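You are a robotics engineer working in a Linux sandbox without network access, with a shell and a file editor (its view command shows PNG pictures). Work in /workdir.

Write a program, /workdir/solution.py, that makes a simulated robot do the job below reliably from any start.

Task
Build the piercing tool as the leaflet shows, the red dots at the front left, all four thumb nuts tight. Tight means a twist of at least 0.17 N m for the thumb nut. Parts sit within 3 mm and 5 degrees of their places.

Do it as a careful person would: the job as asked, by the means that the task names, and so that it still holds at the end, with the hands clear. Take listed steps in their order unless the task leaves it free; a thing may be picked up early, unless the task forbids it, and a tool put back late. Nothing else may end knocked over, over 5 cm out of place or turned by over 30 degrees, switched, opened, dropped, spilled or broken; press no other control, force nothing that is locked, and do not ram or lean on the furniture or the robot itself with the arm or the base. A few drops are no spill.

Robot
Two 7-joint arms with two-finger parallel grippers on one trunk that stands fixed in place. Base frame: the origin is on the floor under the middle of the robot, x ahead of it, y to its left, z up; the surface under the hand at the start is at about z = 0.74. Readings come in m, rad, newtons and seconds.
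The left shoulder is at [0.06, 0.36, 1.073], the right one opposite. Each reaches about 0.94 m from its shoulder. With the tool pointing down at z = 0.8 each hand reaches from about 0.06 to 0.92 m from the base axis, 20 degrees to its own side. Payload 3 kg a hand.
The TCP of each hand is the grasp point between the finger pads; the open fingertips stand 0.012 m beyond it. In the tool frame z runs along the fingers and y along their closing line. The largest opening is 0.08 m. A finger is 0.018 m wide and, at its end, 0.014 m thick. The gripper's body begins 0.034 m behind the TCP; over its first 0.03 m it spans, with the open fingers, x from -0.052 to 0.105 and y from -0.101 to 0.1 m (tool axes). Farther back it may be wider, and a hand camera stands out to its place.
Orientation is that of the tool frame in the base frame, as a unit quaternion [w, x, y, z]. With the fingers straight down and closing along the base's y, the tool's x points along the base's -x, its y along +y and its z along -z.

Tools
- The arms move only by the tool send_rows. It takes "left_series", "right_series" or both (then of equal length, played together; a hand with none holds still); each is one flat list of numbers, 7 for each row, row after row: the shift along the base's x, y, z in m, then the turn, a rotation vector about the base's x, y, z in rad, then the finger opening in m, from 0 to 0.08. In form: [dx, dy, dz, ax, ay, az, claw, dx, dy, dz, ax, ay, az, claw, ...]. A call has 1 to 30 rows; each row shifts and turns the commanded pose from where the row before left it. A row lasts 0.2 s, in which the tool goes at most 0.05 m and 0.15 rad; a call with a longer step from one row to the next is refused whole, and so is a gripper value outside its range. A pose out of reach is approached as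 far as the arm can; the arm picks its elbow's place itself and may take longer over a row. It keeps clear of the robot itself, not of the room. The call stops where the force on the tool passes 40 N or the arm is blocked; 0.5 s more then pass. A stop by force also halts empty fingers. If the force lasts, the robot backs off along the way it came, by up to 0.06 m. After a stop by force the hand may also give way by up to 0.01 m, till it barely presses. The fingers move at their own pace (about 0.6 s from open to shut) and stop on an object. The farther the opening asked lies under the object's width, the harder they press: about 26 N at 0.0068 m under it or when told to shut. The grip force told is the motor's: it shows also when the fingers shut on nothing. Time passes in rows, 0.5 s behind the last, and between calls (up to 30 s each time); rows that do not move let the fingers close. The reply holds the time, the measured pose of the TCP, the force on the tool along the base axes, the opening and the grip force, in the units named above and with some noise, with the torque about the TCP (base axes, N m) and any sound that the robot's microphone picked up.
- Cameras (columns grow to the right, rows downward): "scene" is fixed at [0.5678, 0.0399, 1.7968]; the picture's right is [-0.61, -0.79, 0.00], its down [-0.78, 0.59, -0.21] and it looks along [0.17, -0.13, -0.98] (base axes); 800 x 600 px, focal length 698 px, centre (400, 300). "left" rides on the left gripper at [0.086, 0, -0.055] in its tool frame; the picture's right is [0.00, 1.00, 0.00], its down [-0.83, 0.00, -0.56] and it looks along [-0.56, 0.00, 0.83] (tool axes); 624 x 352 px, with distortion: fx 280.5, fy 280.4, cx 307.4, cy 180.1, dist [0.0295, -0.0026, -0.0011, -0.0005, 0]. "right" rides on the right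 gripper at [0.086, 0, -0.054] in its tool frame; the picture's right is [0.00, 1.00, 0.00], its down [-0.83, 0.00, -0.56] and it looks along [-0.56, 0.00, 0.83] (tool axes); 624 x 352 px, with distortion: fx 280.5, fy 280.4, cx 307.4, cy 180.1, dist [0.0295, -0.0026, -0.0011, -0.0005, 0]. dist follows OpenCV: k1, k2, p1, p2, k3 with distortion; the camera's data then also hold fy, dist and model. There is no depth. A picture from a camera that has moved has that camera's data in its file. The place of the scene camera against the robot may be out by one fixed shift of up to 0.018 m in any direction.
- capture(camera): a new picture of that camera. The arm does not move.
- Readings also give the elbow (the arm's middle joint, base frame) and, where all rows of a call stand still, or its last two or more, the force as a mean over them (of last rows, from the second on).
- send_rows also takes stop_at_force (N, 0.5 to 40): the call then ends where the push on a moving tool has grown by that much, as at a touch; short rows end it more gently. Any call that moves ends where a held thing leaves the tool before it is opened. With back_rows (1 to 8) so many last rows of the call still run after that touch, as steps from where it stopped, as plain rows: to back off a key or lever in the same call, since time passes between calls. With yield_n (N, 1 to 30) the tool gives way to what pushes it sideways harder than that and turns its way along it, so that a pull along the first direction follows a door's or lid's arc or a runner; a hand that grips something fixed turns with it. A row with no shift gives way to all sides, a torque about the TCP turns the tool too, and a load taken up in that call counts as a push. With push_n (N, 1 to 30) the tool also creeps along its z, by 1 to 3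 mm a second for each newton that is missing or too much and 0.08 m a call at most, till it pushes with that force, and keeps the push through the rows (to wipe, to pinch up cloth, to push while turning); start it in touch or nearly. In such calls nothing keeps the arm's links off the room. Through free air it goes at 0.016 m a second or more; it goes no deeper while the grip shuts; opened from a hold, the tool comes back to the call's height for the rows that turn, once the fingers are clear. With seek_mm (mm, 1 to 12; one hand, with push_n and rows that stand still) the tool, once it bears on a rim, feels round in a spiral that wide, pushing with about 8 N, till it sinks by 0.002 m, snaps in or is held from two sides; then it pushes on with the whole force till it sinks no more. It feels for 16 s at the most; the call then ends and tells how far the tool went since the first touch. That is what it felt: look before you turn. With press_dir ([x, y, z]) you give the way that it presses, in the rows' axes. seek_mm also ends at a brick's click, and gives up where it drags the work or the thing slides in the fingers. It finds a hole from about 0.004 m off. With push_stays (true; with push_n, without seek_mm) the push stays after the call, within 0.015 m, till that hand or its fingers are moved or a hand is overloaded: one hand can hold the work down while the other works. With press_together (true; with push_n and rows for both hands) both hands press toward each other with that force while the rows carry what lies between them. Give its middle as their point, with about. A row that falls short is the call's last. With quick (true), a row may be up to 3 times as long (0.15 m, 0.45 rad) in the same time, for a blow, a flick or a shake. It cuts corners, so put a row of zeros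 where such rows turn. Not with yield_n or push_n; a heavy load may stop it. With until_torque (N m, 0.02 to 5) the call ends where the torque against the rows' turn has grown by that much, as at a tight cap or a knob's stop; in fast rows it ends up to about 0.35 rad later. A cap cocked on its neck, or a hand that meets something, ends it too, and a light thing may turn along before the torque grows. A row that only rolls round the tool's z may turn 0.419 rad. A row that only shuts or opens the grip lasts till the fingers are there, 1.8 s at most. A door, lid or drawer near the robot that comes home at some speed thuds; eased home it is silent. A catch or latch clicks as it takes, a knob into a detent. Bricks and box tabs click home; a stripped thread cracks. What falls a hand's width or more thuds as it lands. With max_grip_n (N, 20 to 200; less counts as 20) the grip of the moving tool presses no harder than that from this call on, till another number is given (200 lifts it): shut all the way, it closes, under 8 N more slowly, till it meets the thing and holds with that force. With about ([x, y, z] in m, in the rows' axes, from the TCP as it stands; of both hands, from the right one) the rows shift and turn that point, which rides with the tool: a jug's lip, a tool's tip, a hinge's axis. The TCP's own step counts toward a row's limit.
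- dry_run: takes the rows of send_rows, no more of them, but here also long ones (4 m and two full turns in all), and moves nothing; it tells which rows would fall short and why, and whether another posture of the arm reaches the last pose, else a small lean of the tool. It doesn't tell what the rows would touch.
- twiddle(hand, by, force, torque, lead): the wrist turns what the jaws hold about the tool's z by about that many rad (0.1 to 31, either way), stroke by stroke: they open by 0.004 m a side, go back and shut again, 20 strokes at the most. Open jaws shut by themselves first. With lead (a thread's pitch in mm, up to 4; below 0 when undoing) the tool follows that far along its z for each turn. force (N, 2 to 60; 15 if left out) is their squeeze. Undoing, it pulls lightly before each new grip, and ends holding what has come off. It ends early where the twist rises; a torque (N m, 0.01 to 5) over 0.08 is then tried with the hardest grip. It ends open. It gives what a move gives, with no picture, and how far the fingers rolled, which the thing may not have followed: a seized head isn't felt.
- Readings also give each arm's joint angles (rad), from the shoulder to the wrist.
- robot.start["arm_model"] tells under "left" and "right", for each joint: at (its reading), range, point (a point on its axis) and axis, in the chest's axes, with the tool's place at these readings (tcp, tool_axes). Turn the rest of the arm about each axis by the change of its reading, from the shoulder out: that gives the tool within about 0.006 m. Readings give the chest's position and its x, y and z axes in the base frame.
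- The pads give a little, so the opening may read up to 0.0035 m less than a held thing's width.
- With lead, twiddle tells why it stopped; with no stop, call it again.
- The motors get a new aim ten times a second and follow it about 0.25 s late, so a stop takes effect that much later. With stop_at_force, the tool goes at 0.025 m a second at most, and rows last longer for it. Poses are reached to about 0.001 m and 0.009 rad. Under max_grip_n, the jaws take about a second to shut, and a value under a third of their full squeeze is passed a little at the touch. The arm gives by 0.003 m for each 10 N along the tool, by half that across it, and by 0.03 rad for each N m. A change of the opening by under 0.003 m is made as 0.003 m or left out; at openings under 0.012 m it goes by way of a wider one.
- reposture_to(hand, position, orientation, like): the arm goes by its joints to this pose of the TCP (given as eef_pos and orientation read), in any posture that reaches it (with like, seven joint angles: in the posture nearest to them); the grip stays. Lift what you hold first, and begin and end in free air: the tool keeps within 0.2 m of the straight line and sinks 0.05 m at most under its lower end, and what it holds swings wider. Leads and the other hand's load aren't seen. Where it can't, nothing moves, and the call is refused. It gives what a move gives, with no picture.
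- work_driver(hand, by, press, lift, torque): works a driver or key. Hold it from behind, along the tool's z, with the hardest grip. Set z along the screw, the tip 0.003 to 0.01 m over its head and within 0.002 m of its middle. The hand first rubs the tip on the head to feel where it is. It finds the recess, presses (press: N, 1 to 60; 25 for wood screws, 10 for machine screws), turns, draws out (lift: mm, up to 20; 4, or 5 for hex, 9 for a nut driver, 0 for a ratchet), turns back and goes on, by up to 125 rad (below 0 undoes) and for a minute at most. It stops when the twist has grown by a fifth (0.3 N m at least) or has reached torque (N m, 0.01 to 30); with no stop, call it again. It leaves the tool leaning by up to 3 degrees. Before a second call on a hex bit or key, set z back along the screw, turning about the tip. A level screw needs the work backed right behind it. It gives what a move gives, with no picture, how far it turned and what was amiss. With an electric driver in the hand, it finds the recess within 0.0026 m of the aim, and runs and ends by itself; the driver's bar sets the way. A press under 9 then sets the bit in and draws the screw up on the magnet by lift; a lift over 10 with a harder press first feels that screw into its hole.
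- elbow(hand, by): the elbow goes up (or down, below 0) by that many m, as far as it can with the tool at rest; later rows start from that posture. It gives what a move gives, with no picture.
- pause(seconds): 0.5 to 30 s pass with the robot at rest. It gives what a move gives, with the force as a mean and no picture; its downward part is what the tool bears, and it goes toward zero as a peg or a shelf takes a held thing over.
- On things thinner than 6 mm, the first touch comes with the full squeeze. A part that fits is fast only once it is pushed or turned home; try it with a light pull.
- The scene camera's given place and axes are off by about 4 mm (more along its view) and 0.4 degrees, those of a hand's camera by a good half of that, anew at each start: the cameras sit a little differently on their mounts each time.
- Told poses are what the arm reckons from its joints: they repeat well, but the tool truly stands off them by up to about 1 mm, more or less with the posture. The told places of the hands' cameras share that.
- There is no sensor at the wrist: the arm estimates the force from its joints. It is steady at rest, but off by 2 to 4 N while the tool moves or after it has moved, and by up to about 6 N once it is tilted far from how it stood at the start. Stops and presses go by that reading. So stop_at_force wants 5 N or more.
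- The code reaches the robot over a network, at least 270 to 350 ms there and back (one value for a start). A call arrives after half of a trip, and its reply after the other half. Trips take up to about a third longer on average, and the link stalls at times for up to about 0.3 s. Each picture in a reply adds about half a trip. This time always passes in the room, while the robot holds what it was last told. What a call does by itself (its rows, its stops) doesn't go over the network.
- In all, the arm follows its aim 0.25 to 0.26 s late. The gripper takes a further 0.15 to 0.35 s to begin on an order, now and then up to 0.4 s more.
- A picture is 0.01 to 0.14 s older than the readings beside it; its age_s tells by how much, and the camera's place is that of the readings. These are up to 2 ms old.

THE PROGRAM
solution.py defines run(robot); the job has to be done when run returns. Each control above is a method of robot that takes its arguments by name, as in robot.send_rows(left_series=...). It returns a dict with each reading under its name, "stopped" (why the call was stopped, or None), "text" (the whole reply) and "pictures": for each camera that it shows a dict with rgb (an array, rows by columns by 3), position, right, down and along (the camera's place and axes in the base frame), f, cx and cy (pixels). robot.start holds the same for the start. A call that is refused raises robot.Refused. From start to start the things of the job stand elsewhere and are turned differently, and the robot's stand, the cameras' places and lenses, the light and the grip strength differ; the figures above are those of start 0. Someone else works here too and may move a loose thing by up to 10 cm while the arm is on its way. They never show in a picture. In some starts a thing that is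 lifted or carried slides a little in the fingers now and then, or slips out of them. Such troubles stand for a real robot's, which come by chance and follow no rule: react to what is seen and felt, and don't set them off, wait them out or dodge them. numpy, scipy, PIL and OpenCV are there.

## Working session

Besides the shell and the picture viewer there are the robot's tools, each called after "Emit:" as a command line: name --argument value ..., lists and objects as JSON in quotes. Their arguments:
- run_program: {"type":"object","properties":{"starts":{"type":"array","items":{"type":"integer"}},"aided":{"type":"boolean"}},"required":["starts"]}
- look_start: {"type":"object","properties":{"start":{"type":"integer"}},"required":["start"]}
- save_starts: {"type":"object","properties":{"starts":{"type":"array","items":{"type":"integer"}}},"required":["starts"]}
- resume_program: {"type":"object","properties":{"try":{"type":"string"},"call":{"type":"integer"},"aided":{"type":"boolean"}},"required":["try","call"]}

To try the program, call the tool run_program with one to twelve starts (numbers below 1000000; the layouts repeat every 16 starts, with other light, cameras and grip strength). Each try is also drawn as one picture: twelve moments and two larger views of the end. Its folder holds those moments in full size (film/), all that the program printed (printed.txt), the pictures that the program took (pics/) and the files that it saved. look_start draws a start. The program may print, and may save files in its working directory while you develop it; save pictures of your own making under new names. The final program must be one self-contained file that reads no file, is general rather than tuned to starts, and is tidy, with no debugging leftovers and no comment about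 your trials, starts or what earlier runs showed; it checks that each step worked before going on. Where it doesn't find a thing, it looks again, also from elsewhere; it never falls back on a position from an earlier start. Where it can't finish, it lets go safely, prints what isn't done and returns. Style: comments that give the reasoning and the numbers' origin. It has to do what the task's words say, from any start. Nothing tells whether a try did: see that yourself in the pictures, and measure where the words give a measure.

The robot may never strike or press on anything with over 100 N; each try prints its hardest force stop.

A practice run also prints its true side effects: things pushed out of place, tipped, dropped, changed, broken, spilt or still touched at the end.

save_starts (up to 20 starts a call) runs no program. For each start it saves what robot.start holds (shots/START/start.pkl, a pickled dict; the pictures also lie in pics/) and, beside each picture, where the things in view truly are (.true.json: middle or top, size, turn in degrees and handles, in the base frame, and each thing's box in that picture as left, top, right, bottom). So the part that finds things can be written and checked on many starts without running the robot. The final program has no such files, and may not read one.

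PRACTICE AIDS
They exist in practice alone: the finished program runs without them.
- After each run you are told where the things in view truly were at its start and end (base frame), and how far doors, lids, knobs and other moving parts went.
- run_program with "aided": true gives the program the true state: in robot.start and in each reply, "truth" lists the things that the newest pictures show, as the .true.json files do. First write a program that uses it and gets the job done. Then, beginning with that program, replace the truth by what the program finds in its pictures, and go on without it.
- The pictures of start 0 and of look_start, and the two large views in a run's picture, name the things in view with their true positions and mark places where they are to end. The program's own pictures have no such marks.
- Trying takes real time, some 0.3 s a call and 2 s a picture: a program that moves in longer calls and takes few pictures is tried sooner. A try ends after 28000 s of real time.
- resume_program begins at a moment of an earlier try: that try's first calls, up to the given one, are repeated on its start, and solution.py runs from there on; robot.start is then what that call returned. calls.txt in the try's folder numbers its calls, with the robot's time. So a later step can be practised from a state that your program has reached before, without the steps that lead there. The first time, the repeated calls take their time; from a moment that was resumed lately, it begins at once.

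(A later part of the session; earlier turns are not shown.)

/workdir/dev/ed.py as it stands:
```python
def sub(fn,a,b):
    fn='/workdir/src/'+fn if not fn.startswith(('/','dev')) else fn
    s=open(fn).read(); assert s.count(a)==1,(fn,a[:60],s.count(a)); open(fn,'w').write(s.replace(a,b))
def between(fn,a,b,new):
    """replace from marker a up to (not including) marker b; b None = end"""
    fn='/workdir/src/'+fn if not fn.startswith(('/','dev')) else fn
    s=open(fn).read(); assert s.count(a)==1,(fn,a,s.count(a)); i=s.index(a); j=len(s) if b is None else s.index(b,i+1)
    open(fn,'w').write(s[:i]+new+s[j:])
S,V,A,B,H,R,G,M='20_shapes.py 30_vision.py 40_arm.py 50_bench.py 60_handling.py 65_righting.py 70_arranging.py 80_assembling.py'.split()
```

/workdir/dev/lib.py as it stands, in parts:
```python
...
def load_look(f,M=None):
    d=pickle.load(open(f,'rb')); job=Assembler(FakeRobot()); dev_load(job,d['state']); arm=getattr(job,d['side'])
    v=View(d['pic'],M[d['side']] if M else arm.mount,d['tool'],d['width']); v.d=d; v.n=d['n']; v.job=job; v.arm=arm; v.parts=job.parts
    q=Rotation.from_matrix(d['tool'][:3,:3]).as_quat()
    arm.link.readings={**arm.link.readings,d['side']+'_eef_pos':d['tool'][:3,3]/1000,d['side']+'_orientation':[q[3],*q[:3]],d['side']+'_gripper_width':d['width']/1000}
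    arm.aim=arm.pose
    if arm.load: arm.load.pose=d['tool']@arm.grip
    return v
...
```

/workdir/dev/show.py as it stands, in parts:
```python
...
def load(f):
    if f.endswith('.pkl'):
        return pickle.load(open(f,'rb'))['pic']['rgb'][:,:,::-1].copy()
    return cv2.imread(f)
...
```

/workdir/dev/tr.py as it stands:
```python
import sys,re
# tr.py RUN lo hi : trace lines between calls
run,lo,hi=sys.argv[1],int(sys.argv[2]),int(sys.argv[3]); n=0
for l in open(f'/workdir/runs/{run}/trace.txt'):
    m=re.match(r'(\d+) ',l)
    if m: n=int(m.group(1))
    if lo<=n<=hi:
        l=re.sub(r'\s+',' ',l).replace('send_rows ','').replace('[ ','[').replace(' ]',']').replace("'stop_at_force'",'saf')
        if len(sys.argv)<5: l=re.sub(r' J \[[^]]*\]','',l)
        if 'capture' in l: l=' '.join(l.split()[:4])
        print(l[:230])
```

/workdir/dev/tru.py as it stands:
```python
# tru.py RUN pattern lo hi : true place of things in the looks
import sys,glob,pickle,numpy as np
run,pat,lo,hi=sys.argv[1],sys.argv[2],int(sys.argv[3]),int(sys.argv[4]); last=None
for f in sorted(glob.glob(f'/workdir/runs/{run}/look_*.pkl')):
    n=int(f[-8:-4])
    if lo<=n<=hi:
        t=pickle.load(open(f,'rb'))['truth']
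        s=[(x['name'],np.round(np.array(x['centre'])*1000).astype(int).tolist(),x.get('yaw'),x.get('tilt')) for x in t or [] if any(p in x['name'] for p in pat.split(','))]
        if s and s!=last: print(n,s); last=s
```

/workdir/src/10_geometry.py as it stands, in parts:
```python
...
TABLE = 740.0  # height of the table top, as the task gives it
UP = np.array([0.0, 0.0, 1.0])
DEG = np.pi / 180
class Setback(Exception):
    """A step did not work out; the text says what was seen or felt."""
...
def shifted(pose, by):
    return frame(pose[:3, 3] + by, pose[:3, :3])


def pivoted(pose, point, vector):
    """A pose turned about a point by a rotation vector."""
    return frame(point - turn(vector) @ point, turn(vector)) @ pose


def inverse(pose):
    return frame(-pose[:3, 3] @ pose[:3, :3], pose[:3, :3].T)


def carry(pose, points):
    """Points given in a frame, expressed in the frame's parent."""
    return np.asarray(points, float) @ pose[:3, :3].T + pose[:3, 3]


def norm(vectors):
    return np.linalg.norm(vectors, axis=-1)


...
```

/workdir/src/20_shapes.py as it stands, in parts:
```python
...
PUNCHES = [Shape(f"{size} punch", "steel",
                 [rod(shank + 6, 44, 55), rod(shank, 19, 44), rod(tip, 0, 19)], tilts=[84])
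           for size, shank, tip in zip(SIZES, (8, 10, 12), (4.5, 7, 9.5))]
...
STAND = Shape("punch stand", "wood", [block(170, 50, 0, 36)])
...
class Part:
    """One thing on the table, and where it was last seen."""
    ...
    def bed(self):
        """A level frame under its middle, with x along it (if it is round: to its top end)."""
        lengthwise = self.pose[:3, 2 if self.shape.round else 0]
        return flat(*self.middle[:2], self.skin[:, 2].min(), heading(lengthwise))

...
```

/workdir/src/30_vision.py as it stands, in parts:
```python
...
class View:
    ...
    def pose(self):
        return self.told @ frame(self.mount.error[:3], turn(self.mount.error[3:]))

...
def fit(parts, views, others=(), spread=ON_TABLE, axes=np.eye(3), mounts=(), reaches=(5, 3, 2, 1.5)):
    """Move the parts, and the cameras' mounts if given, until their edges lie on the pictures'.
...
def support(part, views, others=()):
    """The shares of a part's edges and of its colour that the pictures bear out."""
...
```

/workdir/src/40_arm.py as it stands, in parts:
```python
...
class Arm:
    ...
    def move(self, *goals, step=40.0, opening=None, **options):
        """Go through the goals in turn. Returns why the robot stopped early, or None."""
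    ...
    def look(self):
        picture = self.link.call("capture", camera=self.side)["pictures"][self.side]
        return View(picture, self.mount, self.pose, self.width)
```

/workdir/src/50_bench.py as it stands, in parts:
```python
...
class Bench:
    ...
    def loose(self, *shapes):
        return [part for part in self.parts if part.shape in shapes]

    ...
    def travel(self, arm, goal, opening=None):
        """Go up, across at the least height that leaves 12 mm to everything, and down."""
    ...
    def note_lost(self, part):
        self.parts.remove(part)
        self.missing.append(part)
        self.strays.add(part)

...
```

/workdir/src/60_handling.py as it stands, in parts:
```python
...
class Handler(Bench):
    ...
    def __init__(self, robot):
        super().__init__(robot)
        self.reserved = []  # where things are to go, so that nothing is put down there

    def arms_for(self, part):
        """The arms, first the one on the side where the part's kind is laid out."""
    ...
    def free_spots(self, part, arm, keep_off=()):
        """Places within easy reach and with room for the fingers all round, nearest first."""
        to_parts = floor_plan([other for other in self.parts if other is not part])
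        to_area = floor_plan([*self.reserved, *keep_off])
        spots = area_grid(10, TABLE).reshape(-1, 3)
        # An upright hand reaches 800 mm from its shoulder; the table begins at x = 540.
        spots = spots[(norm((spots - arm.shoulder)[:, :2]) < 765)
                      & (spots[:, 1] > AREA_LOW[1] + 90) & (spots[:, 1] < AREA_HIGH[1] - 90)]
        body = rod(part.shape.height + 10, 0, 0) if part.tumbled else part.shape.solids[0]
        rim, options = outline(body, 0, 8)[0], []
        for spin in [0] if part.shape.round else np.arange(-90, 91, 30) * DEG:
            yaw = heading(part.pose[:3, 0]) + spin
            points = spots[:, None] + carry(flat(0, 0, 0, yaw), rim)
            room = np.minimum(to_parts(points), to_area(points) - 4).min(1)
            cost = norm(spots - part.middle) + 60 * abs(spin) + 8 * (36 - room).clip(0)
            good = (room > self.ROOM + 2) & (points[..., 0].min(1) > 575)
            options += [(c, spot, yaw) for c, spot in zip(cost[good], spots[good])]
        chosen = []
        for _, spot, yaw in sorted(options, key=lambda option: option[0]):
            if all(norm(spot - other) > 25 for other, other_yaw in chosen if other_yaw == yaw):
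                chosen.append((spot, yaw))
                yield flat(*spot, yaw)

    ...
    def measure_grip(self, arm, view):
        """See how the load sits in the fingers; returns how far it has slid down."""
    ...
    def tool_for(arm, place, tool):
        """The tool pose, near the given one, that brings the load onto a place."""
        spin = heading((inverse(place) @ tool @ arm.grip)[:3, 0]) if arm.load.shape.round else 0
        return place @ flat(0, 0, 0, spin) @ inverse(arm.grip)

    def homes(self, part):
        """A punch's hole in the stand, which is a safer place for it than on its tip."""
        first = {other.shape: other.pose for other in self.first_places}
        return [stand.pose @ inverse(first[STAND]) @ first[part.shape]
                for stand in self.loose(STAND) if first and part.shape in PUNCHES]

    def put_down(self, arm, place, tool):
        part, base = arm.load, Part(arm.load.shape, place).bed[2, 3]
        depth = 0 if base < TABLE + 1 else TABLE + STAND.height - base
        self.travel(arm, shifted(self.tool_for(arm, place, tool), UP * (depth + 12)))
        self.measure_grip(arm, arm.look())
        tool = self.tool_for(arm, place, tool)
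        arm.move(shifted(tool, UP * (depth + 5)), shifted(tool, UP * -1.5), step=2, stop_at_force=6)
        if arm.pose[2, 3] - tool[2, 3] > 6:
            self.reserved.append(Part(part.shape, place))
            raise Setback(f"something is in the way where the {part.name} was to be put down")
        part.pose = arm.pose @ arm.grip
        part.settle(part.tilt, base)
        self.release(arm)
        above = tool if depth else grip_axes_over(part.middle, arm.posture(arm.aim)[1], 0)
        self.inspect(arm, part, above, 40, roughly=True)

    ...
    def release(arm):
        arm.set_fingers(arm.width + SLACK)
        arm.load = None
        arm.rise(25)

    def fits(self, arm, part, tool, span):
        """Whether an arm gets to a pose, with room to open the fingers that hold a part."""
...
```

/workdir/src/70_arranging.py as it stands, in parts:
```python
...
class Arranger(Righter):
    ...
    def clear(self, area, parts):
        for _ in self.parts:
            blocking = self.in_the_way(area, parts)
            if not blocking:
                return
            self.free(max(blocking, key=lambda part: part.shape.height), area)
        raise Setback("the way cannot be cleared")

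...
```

```bash
cd /workdir && cat > /tmp/e.py <<'E'
exec(open('/workdir/dev/ed.py').read())
between(H,'    def homes(','        part.pose = arm.pose @ arm.grip\n        part.settle','''    def homes(self, part):
        """A punch's hole in the stand, which is a safer place for it than on its tip."""
        first = {other.shape: other.pose for other in self.first_places}
        return [stand.pose @ inverse(first[STAND]) @ first[part.shape] for stand in self.loose(STAND)
                if first and part.shape in PUNCHES and not self.barred]

    def put_down(self, arm, place, tool):
        part, there = arm.load, Part(arm.load.shape, place)
        base = there.bed[2, 3]
        depth = 0 if base < TABLE + 1 else TABLE + STAND.height - base
        self.barred.append(there)  # unless it proves to be free
        self.travel(arm, shifted(self.tool_for(arm, place, tool), UP * (depth + 12)))
        self.measure_grip(arm, arm.look())
        tool = self.tool_for(arm, place, tool)
        arm.move(shifted(tool, UP * (depth + 5)), shifted(tool, UP * -1.5), step=2, stop_at_force=6)
        # If it stops short in a second place as well, it just hangs lower than it seemed to.
        if arm.pose[2, 3] - tool[2, 3] > 6 and len(self.barred) == 1:
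            raise Setback(f"something is in the way where the {part.name} was to be put down")
        self.barred.clear()
''')
sub(H,'''        self.reserved = []  # where things are to go, so that nothing is put down there
''','''        self.reserved = []  # where things are to go, so that nothing is put down there
        self.barred = []  # where the present load could not be put down
''')
sub(H,'[*self.reserved, *keep_off]','[*self.reserved, *self.barred, *keep_off]')
sub(H,'''            arm.load = None
            self.note_lost(part)
''','''            arm.load = None
            self.note_lost(part)
            self.barred.clear()
''')
E
python3 /tmp/e.py && cat > dev/g5.py <<'E'
exec(open('/workdir/dev/lib.py').read())
def cases(pat):
  for f in sorted(glob.glob(f'/workdir/runs/{pat}/trace.txt')):
    run=f.split('/')[-2]; L=open(f).read().split('\n')
    for i,l in enumerate(L):
        if l.startswith('# measure_grip'):
            n=int(L[i-1].split()[0]); v=load_look(f'/workdir/runs/{run}/look_%04d.pkl'%n); part=v.arm.load
            tr=[x for x in v.d['truth'] if x['name']==part.name and norm(np.array(x['centre'])*1000-part.middle)<20]
            if part.shape.round: yield run,n,v,part,(tr[0] if tr else None)
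if __name__=='__main__':
  out=[]
  for run,n,v,part,tr in cases('04[48]*'):
    arm=v.arm; others=[p for p in v.parts if p is not part]
    closing=arm.pose[:3,1]; was_up = part.pose[:3, :3] @ arm.origin[2, :3]
    axes = np.column_stack([np.cross(closing, was_up), closing, was_up]); pivot=carry(arm.pose,(0,0,7)); res=[]
    for s in (0,-4):
      for a in (0,-7,7,-14,14,-22,22):
        t=Part(part.shape,shifted(pivoted(part.pose,pivot,closing*a*DEG),s*UP))
        fit([t],[v],others,np.array([1,0.15,1 if s else 0.3,0.005,0.03,0.005]),axes,reaches=(5,3,2,1.5))
        res.append((*support(t,[v],others),t.tilt/DEG,*t.middle))
    out.append((run,n,part.name,part.tilt/DEG,part.middle,tr and tr['tilt'],tr and np.array(tr['centre'])*1000,np.array(res)))
  pickle.dump(out,open('/tmp/g5.pkl','wb'))
E
time python3 dev/g5.py; python3 - <<'E'
import pickle,numpy as np
np.set_printoptions(precision=1,suppress=True,linewidth=200)
o=pickle.load(open('/tmp/g5.pkl','rb')); print(len(o))
for run,n,nm,t0,m0,tt,tm,r in o:
    s=r[:,0]+r[:,1]/2; b=s.argmax(); bad=tt is not None and (abs(min(tt,180-tt)-min(t0,180-t0))>3.5 or np.linalg.norm(tm-m0)>2.8)
    if bad or s[b]-s[0]>0.13: print(run,n,nm[:10],'BAD' if bad else '   ','tilt exp %.0f true %s est %.0f'%(t0,tt,r[b,2]),'d',None if tm is None else tm-m0,r[b,3:]-m0,'h',b,'e %.2f->%.2f p %.2f->%.2f'%(r[0,0],r[b,0],r[0,1],r[b,1]))
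E
```

```text
458
044_start68 179 large die      tilt exp 0 true 0 est 6 d [-0.8 -0.1 -0.1] [0.4 0.8 0.4] h 1 e 0.61->0.75 p 0.89->0.89
044_start69 763 die spring BAD tilt exp 0 true 0 est 8 d [-0.1  0.6 -2.9] [ 2.3 -1.8 -4.7] h 9 e 0.47->0.46 p 0.79->0.90
044_start74 256 small die      tilt exp 0 true 0 est 6 d [-0.4  0.7 -0.5] [ 0.2 -0.6  0. ] h 1 e 0.62->0.71 p 0.35->0.44
044_start76 106 small die      tilt exp 0 true 0 est 6 d [-0.4  0.3  0.2] [ 0.3 -1.2  0.1] h 1 e 0.52->0.63 p 0.40->0.54
044_start78 507 spacer     tilt exp 0 true 0 est 7 d [ 0.2 -0.   0.5] [ 0.3  0.4 -0.1] h 2 e 0.37->0.51 p 0.88->0.88
044_start78 545 thumb nut BAD tilt exp 0 true 1 est 1 d [-0.9  2.8  0.1] [ 0.7 -0.5 -0.1] h 0 e 0.68->0.68 p 0.91->0.91
044_start79 60 medium die     tilt exp 0 true 0 est 5 d [-0.1  0.5 -0.2] [ 0.5 -1.  -0. ] h 1 e 0.62->0.80 p 0.82->0.82
044_start79 546 thumb nut BAD tilt exp 0 true 1 est 2 d [ 0.1 -0.3 -6.2] [ 0.1 -0.1 -4.6] h 7 e 0.17->0.56 p 0.29->0.88
044_start79 559 thumb nut     tilt exp 0 true None est 14 d None [ 1.1 -0.7 -4. ] h 11 e 0.00->0.06 p 0.00->0.57
044_start79 844 die spring     tilt exp 0 true 0 est 1 d [-1.7 -1.2 -1.4] [-0.5 -0.2 -2.7] h 7 e 0.47->0.78 p 0.50->0.90
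044_start79 1171 die spring BAD tilt exp 0 true 3 est 1 d [2.9 1.2 0.2] [ 1.4  0.3 -0.2] h 0 e 0.67->0.67 p 0.74->0.74
048_start80 542 small die  BAD tilt exp 12 true 105 est 35 d [-0.3  0.3 -0.2] [ 0.   0.3 -5.5] h 12 e 0.00->0.15 p 0.83->0.88
048_start80 845 small die  BAD tilt exp 0 true 179 est 0 d [-0.3 -2.2 -5.1] [ 0.1 -0.6 -3.2] h 7 e 0.30->0.75 p 0.40->0.88
048_start80 876 small die  BAD tilt exp 0 true 158 est 23 d [-0.9  1.9  1.6] [ 0.1 -0.2  0.2] h 6 e 0.20->0.55 p 0.88->0.76
048_start81 623 thumb nut     tilt exp 0 true None est 1 d None [-1.1  0.6 -2. ] h 7 e 0.51->0.70 p 0.86->0.89
048_start83 586 spacer     tilt exp 0 true 0 est 5 d [ 0.5 -0.5 -0.2] [-0.3  0.8 -0.1] h 2 e 0.52->0.71 p 0.89->0.89
048_start84 155 medium die     tilt exp 0 true 1 est 5 d [-0.3 -0.6  0.4] [ 0.6 -1.4  0.1] h 1 e 0.58->0.74 p 0.81->0.81
048_start84 869 spacer     tilt exp 0 true 0 est 5 d [-0.5 -0.8  0.6] [-0.   0.5 -0. ] h 2 e 0.53->0.67 p 0.88->0.88
048_start84 881 spacer     tilt exp 0 true 0 est 5 d [ 0.  -0.3  0.5] [-0.6 -0.4 -0.1] h 2 e 0.32->0.61 p 0.89->0.83
048_start84 976 spacer     tilt exp 0 true 0 est 5 d [-0.5 -0.5 -0.1] [-0.1  0.8 -0.1] h 2 e 0.46->0.62 p 0.87->0.87
048_start84 1096 spacer     tilt exp 0 true 0 est 5 d [ 0.2 -0.3  0.7] [-0.   0.4 -0.1] h 2 e 0.34->0.62 p 0.88->0.88
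048_start85 397 medium die BAD tilt exp 0 true 0 est 14 d [ -0.    1.2 -10.3] [-0.3  1.  -3.9] h 11 e 0.08->0.17 p 0.72->0.82
048_start85 657 die spring BAD tilt exp 0 true 2 est 4 d [-0.2  0.1 -3.1] [-1.6  1.2 -3.3] h 8 e 0.41->0.71 p 0.39->0.78
048_start85 780 small punc BAD tilt exp 0 true 6 est 7 d [-0.1 -1.2 -0.6] [ 0.  -2.4  0.4] h 1 e 0.38->0.39 p 0.89->0.91
048_start85 791 small punc BAD tilt exp 0 true 7 est 6 d [ 0.2 -1.2  3.5] [ 0.  -3.7  0.5] h 1 e 0.23->0.39 p 0.95->0.95
048_start85 804 small punc BAD tilt exp 0 true 26 est 13 d [ 0.4 -7.9  9.9] [ 0.1 -6.3  1.3] h 3 e 0.26->0.34 p 0.67->0.69
048_start85 815 small punc BAD tilt exp 0 true 28 est 21 d [-6.   1.1 14.8] [-9.8  1.5  2.7] h 5 e 0.14->0.20 p 0.94->0.94
048_start85 1196 small punc     tilt exp 0 true 0 est 0 d [0.4 0.2 0.3] [-0.2 -0.3 -4. ] h 7 e 0.40->0.75 p 0.94->0.94
048_start86 102 spacer     tilt exp 0 true 0 est 4 d [-0.7 -0.9  0.4] [-0.1  0.7 -0.1] h 2 e 0.42->0.60 p 0.83->0.78
048_start87 354 medium die     tilt exp 0 true 0 est 22 d [0.2 0.7 0.2] [-0.4  1.1  0.3] h 6 e 0.35->0.28 p 0.39->0.82
048_start89 61 small die  BAD tilt exp 0 true 1 est 6 d [-0.2 -0.3 -2.9] [ 0.7 -1.2 -3. ] h 8 e 0.30->0.65 p 0.38->0.58
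048_start89 400 small die      tilt exp 0 true 0 est 6 d [ 0.7  0.8 -0.1] [ 0.6 -1.   0.1] h 1 e 0.37->0.49 p 0.60->0.64
048_start89 508 spacer     tilt exp 0 true 0 est 7 d [ 0.   0.4 -0.5] [-0.3  1.  -0.1] h 2 e 0.37->0.50 p 0.88->0.88
048_start89 628 thumb nut     tilt exp 0 true None est 1 d None [-0.7  0.4 -2.6] h 7 e 0.47->0.68 p 0.84->0.95
048_start92 786 small punc BAD tilt exp 0 true 4 est 6 d [1.1 1.8 0.1] [ 1.   2.6 -0.3] h 2 e 0.42->0.43 p 0.56->0.56
048_start92 826 large punc     tilt exp 0 true 0 est 6 d [-0.3  0.6 -0. ] [ 1.3  2.1 -0.2] h 2 e 0.39->0.57 p 0.74->0.72
048_start95 391 spacer     tilt exp 0 true 0 est 5 d [ 0.  -0.5  0.1] [ 0.6  0.7 -0.1] h 2 e 0.46->0.65 p 0.89->0.89
real	3m36.074s
user	3m33.642s
sys	0m0.740s
```

```bash
cd /workdir && for f in runs/04[148]*/trace.txt; do awk -v r=${f:5:11} '/^# install/{p=$0; sub(/.*\[./,"",p); sub(/.\].*/,"",p)} /seek_mm/{print p "|" r ":" $1}' $f; done | awk -F'|' '{a[$1]=a[$1] " " $2} END{for(k in a) print k, a[k]}' | sed 's/_start/_/g' | cut -c1-330; python3 dev/tr.py 048_start92 786 796 | cut -c1-200; python3 dev/tr.py 048_start85 397 404 | cut -c1-200; python3 dev/tr.py 048_start89 179 183 | cut -c1-200;  python3 dev/tr.py 048_start89 241 243 | cut -c1-200; python3 dev/tr.py 048_start92 222 225 | cut -c1-200
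```

```text
upper left thumb nut  048_89:890
die plate  041_64:268 041_65:344 041_70:378 044_66:288 044_68:250 044_69:383 044_72:235 044_78:201 044_79:249 048_82:269 048_92:307
left spacer  041_66:423 041_68:378 044_66:418 044_68:391 044_77:441 044_79:379 048_82:405 048_83:592 048_84:535 048_84:537 048_84:548 048_84:550 048_84:561 048_84:563 048_84:640 048_84:642 048_84:653 048_84:655 048_84:664 048_84:666 048_84:748 048_84:750 048_84:759 048_84:761 048_84:770 048_84:772 048_84:851 048_84:853 048_84:86
large die button  041_64:432 041_65:616 041_66:386 041_67:303 041_68:342 041_70:473 041_71:337 044_66:381 044_68:354 044_69:538 044_71:339 044_72:333 044_74:335 044_75:312 044_77:402 044_78:443 044_78:445 044_79:343 048_81:481 048_82:366 048_83:552 048_84:421 048_85:437 048_87:402 048_89:474 048_92:469 048_93:354 048_95:336
backing plate  044_78:949
medium punch  044_71:616 048_81:761 048_81:763 048_81:772 048_81:774 048_81:784
right die spring  041_65:843 044_69:755 044_69:757 044_72:552 044_77:625 044_79:700 044_79:702 044_79:713 044_79:715 044_79:727 044_79:729 044_79:810 044_79:812 044_79:824 044_79:826 044_79:836 044_79:838 044_79:918 044_79:920 044_79:930 044_79:932 044_79:944 044_79:946 044_79:1031 044_79:1033 044_79:1043 044_79:1045 044_79:1055
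medium die button  041_64:324 041_65:579 041_66:350 041_67:267 041_68:305 041_70:435 041_71:300 044_66:345 044_68:314 044_69:499 044_71:302 044_72:295 044_74:299 044_75:278 044_77:364 044_78:407 044_79:307 048_81:383 048_82:329 048_83:515 048_84:384 048_85:402 048_87:360 048_89:438 048_92:368 048_93:319 048_95:297 048_95:299
lower right thumb nut  044_79:552 044_79:554 048_81:628
small punch  041_67:743 048_85:784 048_85:786 048_85:797 048_85:799 048_85:808 048_85:810 048_92:792
left die spring  044_66:582 044_74:529 048_83:748 048_85:629 048_87:662
punch holder  041_65:868 041_70:715 041_71:575 041_71:577 041_71:590 041_71:592 041_71:606 041_71:608 041_71:696 041_71:698 041_71:712 041_71:714 041_71:727 041_71:729 041_71:812 041_71:814 041_71:827 041_71:829 041_71:842 041_71:844 041_71:930 041_71:932 041_71:945 041_71:947 041_71:962 041_71:964 041_71:1052 041_71:1054 041_71
stripper plate  044_68:430 044_71:416 044_75:393 044_78:531
upper right thumb nut  044_66:789 044_66:791
right spacer  041_64:492 041_66:443 044_68:410 044_69:594 044_75:371
large punch  048_93:651
lower left thumb nut  044_78:549 044_78:551
small die button  041_64:287 041_65:543 041_66:314 041_67:231 041_68:268 041_70:398 041_71:262 044_66:307 044_68:278 044_69:402 044_71:265 044_72:254 044_74:261 044_75:243 044_77:327 044_78:223 044_79:270 048_80:465 048_80:657 048_80:869 048_80:871 048_80:881 048_80:883 048_81:345 048_82:292 048_83:298 048_84:274 048_85:361 048_
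786 1638.5 capture l
# measure_grip ['left', ''] real 1625 
# support small punch [0.42 0.56] [692.01 -21.79 848.32] 
# support small punch [0.19 0.57] [692.01 -21.79 841.38] 
# support small punch [0.42 0.56] [692.07 -21.66 848.4] 
# grip change [0.12 0.01 0.06] [0.03 0.09 0.01] 
# sight_tool [''] real 1625 
# support bolster [0.78 0.77] [693.37 -48.32 739.27] 
787 1640.1 l 1 [0.39 -0.4 -2.74] 0.0 -> [693. -21.7 907.5] F [0.8, 0.7, -1.0] w 12.7 38.1 
788 1641.1 l 1 [-0.51 0.05 -4.54] 0.0 -> [692.4 -20.9 902.9] F [0.9, 2.1, 0.3] w 12.7 38.1 
789 1642.2 l 1 [0.09 -0.75 0.06] 0.0 -> [692.3 -22.5 903.] F [0.3, 2.5, -0.6] w 12.7 37.6 
790 1643.2 l 1 [0.19 0.85 -0.04] 0.0 -> [692.4 -20.8 902.6] F [0.4, 1.7, -2.7] w 12.7 37.9 
791 1646.4 l 25 [0. 0. -50.] 0.0 {saf: 6} -> [692.2 -21.5 884.7] F [-1.3, 0.7, -2.6] w 12.6 37.6 stopped in row 12 (left hand): the force on the tool changed by as much as was asked; the commanded pos
792 1650.2 l 1 [0. 0. 0.] 0.0 {'push_n': 8, 'seek_mm': 2.5, 'press_dir': [0, 0, -1]} -> [692.4 -21.8 856.7] F [-0.5, 3.0, -0.6] w 12.6 38.3 stopped in row 1 (left hand): it sank and bears again, or is
793 1651.4 l 1 [0. 0. 0.] 22.6 -> [692.4 -21.8 856.7] F [-0.5, 3.0, -1.1] w 22.6 0.1 
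794 1653.0 l 4 [0. 0. 25.] 22.6 -> [692.3 -21.5 881.6] F [-0.8, 2.0, -3.1] w 22.6 0.2 
795 1653.0 capture l
# shows_on ['small punch', '', '', ''] real 1642 
# support small punch [0.81 0.95] [692.16 -22.38 797.02] 
# seen True 
# install ['medium punch'] real 1642 
# choose ['medium punch'] real 1642 
# chose left [874.39 102.92 773.5] tilt 20 
# take ['left', 'medium punch', ''] real 1643 
796 1654.8 l 1 [0. 0. 14.15] 22.6 -> [692.4 -21.5 895.3] F [1.8, 2.1, -0.4] w 22.6 0.0 
397 783.0 capture l
# measure_grip ['left', ''] real 910 
# support medium die button [0.08 0.67] [702.03 -26.12 788.26] 
# support medium die button [0.24 0.89] [702.03 -26.12 780.3] 
# support medium die button [0.24 0.89] [702.06 -26.17 780.29] 
# grip change [-0.13 -0. 7.01] [-0. 0.03 -0.] 
# sight_tool [''] real 910 
# support bolster [0.59 0.55] [702.61 -27.87 740.07] 
398 784.8 l 1 [0.05 -0.32 5.07] 0.0 -> [701.8 -24.9 815.2] F [0.8, -0.9, -2.2] w 14.4 26.9 
399 785.9 l 1 [0.51 -0.41 -3.43] 0.0 -> [702.5 -26.2 811.9] F [1.0, 0.8, -0.9] w 14.4 27.5 
400 786.9 l 1 [-0.19 0.89 -0.13] 0.0 -> [702.8 -25. 812.] F [0.7, 0.4, -1.2] w 14.4 27.7 
401 788.7 l 7 [0. 0. -13.] 0.0 {saf: 6} -> [702.6 -25.3 807.7] F [0.9, -0.9, -2.3] w 14.8 26.8 stopped in row 5 (left hand): the force on the tool changed by as much as was asked; the commanded pose n
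402 798.7 l 1 [0. 0. 0.] 0.0 {'push_n': 8, 'seek_mm': 2.5, 'press_dir': [0, 0, -1]} -> [701.6 -25.9 801.9] F [0.8, 0.9, -0.7] w 15.2 26.7 stopped in row 1 (left hand): it sank and bears again, or is h
403 800.1 l 1 [0. 0. 0.] 25.2 -> [701.6 -25.9 801.9] F [0.2, 0.5, -0.1] w 25.2 0.1 
404 801.8 l 4 [0. 0. 25.] 25.2 -> [701.7 -25.7 826.7] F [1.2, -1.0, -1.1] w 25.2 0.1 
179 341.9 capture l
# support bolster [0.73 0.72] [715.42 -43.76 740.] 
# support bolster [0.47 0.74] [712.87 -36.44 740.] 
# support bolster [0.67 0.67] [715.88 -45.03 740.] 
# support bolster [0.45 0.69] [712.1 -33.56 740.] 
# support bolster [0.4 0.64] [719.3 -55.83 740.] 
180 345.5 l 10 [1.11 0.2 -45.] 36.0 {saf: 10} -> [686.6 49.3 824.] F [0.9, 0.3, 0.2] w 35.8 0.0 
181 346.9 l 1 [0. 0. 0.] 0.0 -> [687. 49.7 824.] F [3.0, 1.5, 1.2] w 15.8 44.8 
182 349.5 l 9 [20.96 12.18 0.] 0.0 -> [696.2 53.6 823.3] F [-0.6, -1.6, 0.0] w 15.8 45.4 stopped in row 9 (left hand): the force on the tool passed its limit at 40 N (the readings are from after the 
183 350.5 l 1 [0. 0. 0.7] 0.0 -> [696.2 53.6 823.3] F [1.3, -3.0, -0.1] w 15.8 45.1 
241 473.5 r 1 [-0.43 0.06 -2.] 0.0 -> [860.3 -336.9 762.8] F [-2.0, -0.6, 5.8] w 0.0 0.1 
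242 474.6 r 8 [-21.05 -0.6 0.] 0.0 -> [859.7 -337.1 763.4] F [-0.1, -0.6, 1.8] w 0.0 0.0 stopped in row 2 (right hand): the force on the tool passed its limit at 40 N (the readings are from after the 
243 476.0 r 3 [0. 0. 20.] 0.0 -> [859.7 -337. 783.2] F [-0.5, -0.6, 1.8] w 0.0 0.2 
222 424.9 l 10 [0.19 0.04 -45.] 36.0 {saf: 10} -> [684.2 52.4 823.5] F [-0.6, 0.3, -0.5] w 36.3 0.1 
223 426.6 l 1 [0. 0. 0.] 0.0 -> [684.3 52.6 823.3] F [-0.4, 0.3, -0.7] w 15.9 38.1 
224 428.9 l 8 [22.05 8.65 0.] 0.0 -> [695.5 57.2 822.2] F [-1.6, 1.5, 1.2] w 15.9 37.7 stopped in row 8 (left hand): the force on the tool passed its limit at 40 N (the readings are from after the 
225 430.6 l 1 [0. 0. 1.8] 0.0 -> [695.5 57.2 822.2] F [-0.2, -0.7, -6.9] w 15.9 38.0 
```

```bash
cd /workdir && python3 - <<'E'
import pickle,numpy as np,glob
ix=pickle.load(open('/workdir/dev/index.pkl','rb'))
o={}
for f in sorted(glob.glob('/workdir/runs/04[48]*/trace.txt')):
    run=f.split('/')[-2]; L=open(f).read().split('\n')
    for i,l in enumerate(L):
        if l.startswith('# shows_on') and 'capture' in L[i-1] and 'support' in L[i+1]:
            n=int(L[i-1].split()[0]); nm=l.split("'")[1]; z=float(L[i+1].split()[-1].strip(']') or L[i+1].split()[-2]); sup=L[i+1].split('[')[1].split(']')[0].split()
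            t=[(c[2],t) for name,c,y,t in ix[run,n]['truth'] if name==nm]
            o.setdefault(nm,[]).append((float(sup[0]),float(sup[1]),z,*(t[0] if t else (0,0))))
np.set_printoptions(precision=2,suppress=True,linewidth=200)
for k,v in o.items():
    v=np.array(v); print(k,len(v),'e',np.percentile(v[:,0],[0,10,50]),'e+p/2',np.percentile(v[:,0]+v[:,1]/2,[0,10,50]),'z',np.percentile(v[:,2],[0,50,100]), (np.sort(v[:,3]-776),np.sort(v[:,4])) if 'button' in k else '')
E
python3 dev/tr.py 048_start81 750 776 | grep -v support | cut -c1-140;  python3 dev/tru.py 048_start81 "medium punch" 0 790; python3 dev/tr.py 048_start89 228 262 | grep -v support | grep -E "^#|saf: 6|r [0-9][0-9] "| cut -c1-140
```

```text
die plate 21 e [0.73 0.74 0.77] e+p/2 [1.04 1.13 1.23] z [764.14 764.9  765.89] 
small die button 23 e [0.22 0.28 0.61] e+p/2 [0.56 0.72 1.04] z [770.62 771.99 774.08] (array([ 4.,  5.,  5.,  6.,  6.,  7.,  7.,  7.,  7.,  7.,  7.,  7.,  7.,  8.,  8.,  8.,  8.,  8.,  9., 10., 10., 10., 11.]), array([  0.,   1.,   1.,   1.,   1.,   1.,   1.,   1.,   1.,   1.,   1.,   1.,   2.,   2.,   2.,   2.,   3.,   4.,   4.,   6., 161., 168., 180.]))
medium die button 20 e [0.67 0.72 0.79] e+p/2 [1.08 1.11 1.2 ] z [770.48 773.07 774.44] (array([5., 5., 6., 6., 7., 7., 7., 7., 8., 8., 8., 8., 8., 8., 8., 8., 8., 8., 8., 8.]), array([1., 1., 1., 1., 1., 1., 1., 1., 1., 1., 1., 1., 2., 2., 2., 3., 3., 3., 3., 4.]))
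large die button 20 e [0.31 0.62 0.8 ] e+p/2 [0.7  1.06 1.19] z [771.64 773.32 774.26] (array([6., 6., 7., 7., 7., 7., 7., 7., 7., 7., 8., 8., 8., 8., 8., 8., 8., 9., 9., 9.]), array([ 0.,  0.,  0.,  1.,  1.,  1.,  1.,  1.,  1.,  1.,  1.,  1.,  1.,  1.,  2.,  2.,  3.,  4.,  7., 21.]))
left spacer 20 e [0.   0.58 0.66] e+p/2 [0.   0.99 1.07] z [778.37 779.14 779.77] 
right spacer 19 e [0.43 0.47 0.59] e+p/2 [0.83 0.89 0.99] z [778.21 779.05 780.24] 
stripper plate 19 e [0.64 0.69 0.79] e+p/2 [0.96 1.05 1.17] z [790.55 790.93 791.64] 
lower left thumb nut 37 e [0.48 0.51 0.55] e+p/2 [0.92 0.95 1.  ] z [800.32 801.48 808.1 ] 
lower right thumb nut 38 e [0.4  0.47 0.55] e+p/2 [0.84 0.92 1.01] z [800.58 804.33 808.69] 
left die spring 19 e [0.65 0.85 0.88] e+p/2 [0.93 1.02 1.12] z [765.23 765.62 766.24] 
right die spring 18 e [0.76 0.8  0.86] e+p/2 [1.03 1.08 1.17] z [764.97 765.38 766.05] 
punch holder 17 e [0.65 0.65 0.7 ] e+p/2 [1.06 1.07 1.12] z [825.29 825.91 826.31] 
small punch 17 e [0.81 0.82 0.83] e+p/2 [1.29 1.3  1.3 ] z [795.89 796.48 797.11] 
medium punch 17 e [0.84 0.85 0.87] e+p/2 [1.29 1.31 1.33] z [796.   796.71 797.39] 
large punch 17 e [0.86 0.87 0.89] e+p/2 [1.23 1.28 1.35] z [796.01 796.82 797.43] 
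backing plate 17 e [0.74 0.76 0.81] e+p/2 [1.04 1.07 1.14] z [840.06 840.5  840.82] 
upper left thumb nut 34 e [0.49 0.53 0.68] e+p/2 [0.94 0.98 1.15] z [858.25 862.44 866.54] 
upper right thumb nut 34 e [0.39 0.48 0.57] e+p/2 [0.82 0.93 1.04] z [858.61 862.79 866.94] 
750 1592.2 l 1 [0. 0. 0.] 0.0 -> [876.4 81.9 805.9] F [1.1, 1.6, -0.6] w 14.7 31.5 
751 1593.6 l 3 [0. 0. 15.] 0.0 -> [876.3 81.9 820.7] F [1.5, 1.2, -2.2] w 14.7 30.9 
752 1595.2 l 4 [0. 0. 97.58] 0.0 -> [876.3 81.9 918.7] F [0.7, 0.8, -1.1] w 14.7 31.2 
753 1598.5 l 12 [-172.94 -107.09 0.] 0.0 -> [703.4 -24.6 919.8] F [2.8, 1.2, -1.8] w 14.7 31.2 
754 1599.7 l 1 [0. 0. -10.] 0.0 {saf: 15} -> [703.3 -24.7 908.5] F [2.1, 0.7, -0.7] w 14.7 30.8 
755 1599.7 capture l
# measure_grip ['left', ''] real 1621 
# grip change [0.07 -0.01 0.02] [0.06 0.19 0.03] 
# sight_tool [''] real 1621 
756 1601.3 l 1 [-0.1 0.29 -2.82] 0.0 -> [703.3 -24.8 905.5] F [2.4, 0.2, -0.6] w 14.7 31.0 
757 1602.4 l 1 [-0.09 0.17 -3.42] 0.0 -> [703.5 -23.4 902.5] F [1.8, -0.2, -0.6] w 14.7 31.0 
758 1603.4 l 1 [-0.29 -1.23 -0.42] 0.0 -> [703.7 -25.4 902.4] F [2.4, 0.2, -0.6] w 14.7 30.8 
759 1604.4 l 1 [-0.49 0.77 -0.32] 0.0 -> [702.5 -24.8 901.7] F [2.6, 0.4, -1.1] w 14.7 31.1 
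760 1610.2 l 25 [0. 0. -50.] 0.0 {saf: 6} -> [702.9 -24.5 857.4] F [1.9, 0.1, 0.5] w 14.7 31.3 stopped in row 25 (left hand): the force on t
761 1617.0 l 1 [0. 0. 0.] 0.0 {'push_n': 8, 'seek_mm': 2.5, 'press_dir': [0, 0, -1]} -> [702.1 -25. 857.4] F [3.6, 0.0, -0.1] w 14.7 30.9 st
762 1618.6 l 3 [0. 0. -5.32] 0.0 {saf: 6} -> [702.3 -25. 857.3] F [2.8, 1.0, 0.1] w 14.7 30.8 stopped in row 3 (left hand): the force on the
763 1624.8 l 1 [0. 0. 0.] 0.0 {'push_n': 8, 'seek_mm': 2.5, 'press_dir': [0, 0, -1]} -> [703.4 -24.5 857.4] F [0.3, 1.0, 1.1] w 14.7 30.5 st
764 1629.0 l 17 [-0.19 -0.13 48.68] 0.0 {saf: 15} -> [703.7 -24.6 906.4] F [0.8, 0.3, -1.4] w 14.7 30.6 
765 1630.1 l 1 [0. 0. 12.81] 0.0 -> [703.7 -24.3 919.] F [1.2, -0.1, -1.1] w 14.7 31.0 
766 1631.2 l 1 [-0.05 0.22 0.] 0.0 -> [703.7 -25.2 919.] F [0.8, -0.4, -0.8] w 14.7 31.2 
767 1632.4 l 1 [0. 0. -10.] 0.0 {saf: 15} -> [703.7 -24.9 908.9] F [1.1, 0.1, 0.2] w 14.7 30.7 
768 1632.4 capture l
# measure_grip ['left', ''] real 1675 
# grip change [0.48 -0.02 0.31] [0.03 0.03 0.01] 
# sight_tool [''] real 1675 
769 1634.0 l 1 [-0.01 -1.11 -2.78] 0.0 -> [703.5 -26.1 906.5] F [0.8, 0.2, 0.2] w 14.7 31.0 
770 1635.1 l 1 [-0.35 0.58 -4.4] 0.0 -> [703.5 -25.4 902.2] F [1.0, 0.0, -0.6] w 14.7 31.5 
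771 1641.0 l 25 [0. 0. -50.] 0.0 {saf: 6} -> [703.8 -25.4 857.3] F [1.5, 0.4, -0.6] w 14.7 30.9 stopped in row 25 (left hand): the force on 
772 1646.4 l 1 [0. 0. 0.] 0.0 {'push_n': 8, 'seek_mm': 2.5, 'press_dir': [0, 0, -1]} -> [702.1 -24.6 857.3] F [2.4, -0.3, -0.5] w 14.7 31.1 
773 1648.0 l 3 [0. 0. -5.2] 0.0 {saf: 6} -> [702.2 -24.6 857.2] F [2.0, -0.5, 0.0] w 14.7 31.3 stopped in row 3 (left hand): the force on th
774 1654.1 l 1 [0. 0. 0.] 0.0 {'push_n': 8, 'seek_mm': 2.5, 'press_dir': [0, 0, -1]} -> [703.7 -24.7 857.3] F [-0.7, 0.0, -0.3] w 14.7 31.3 
775 1658.3 l 17 [-0.55 -0.82 48.8] 0.0 {saf: 15} -> [704.1 -24.8 905.6] F [1.4, 0.5, -2.5] w 14.7 30.7 
776 1659.3 l 1 [0. 0. 12.83] 0.0 -> [703.9 -25.4 919.5] F [2.4, -0.6, -1.8] w 14.7 31.0 
3 [('medium punch', [913, 73, 773], -71.0, 0)]
288 [('medium punch', [877, 82, 773], -71.0, 0)]
755 [('medium punch', [703, -25, 876], 9.0, 0)]
768 [('medium punch', [703, -25, 875], 13.0, 1)]
779 [('medium punch', [704, -25, 875], 14.0, 1)]
787 [('medium punch', [702, -25, 823], 14.0, 0)]
# install ['die plate'] real 641 
# choose ['die plate'] real 641 
# free ['die plate'] real 641 
# bring_plate ['die plate'] real 644 
# free ['stripper plate', ''] real 644 
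# bring_plate ['stripper plate'] real 644 
# drag ['right', 'stripper plate', '', ''] real 644 
232 458.4 r 25 [459.51 112.81 -227.] 80.0 -> [860.6 -337.9 823.1] F [1.9, -0.2, 1.9] w 80.0 0.0 
240 471.9 r 11 [0. 0. -11.] 0.0 {saf: 6} -> [860.4 -336.9 763.4] F [0.4, -0.7, 3.3] w 0.0 35.1 stopped in row 9 (right hand): the force on t
249 490.3 r 30 [-5.49 -0.16 0.] 80.0 -> [833.2 -337.2 823.2] F [1.6, 0.7, 0.8] w 80.0 0.0 
254 504.1 r 25 [0. 0. 0.] 80.0 -> [832.2 -337.6 823.1] F [1.3, -0.6, 1.8] w 80.0 0.0 
258 514.1 r 13 [0. 0. 0.] 80.0 -> [831.9 -337.2 822.8] F [1.0, -0.6, 1.4] w 80.0 0.0 
# SETBACK the stripper plate does not show where it should be 
# let_go ['left'] real 691 
# let_go ['right'] real 694 
```

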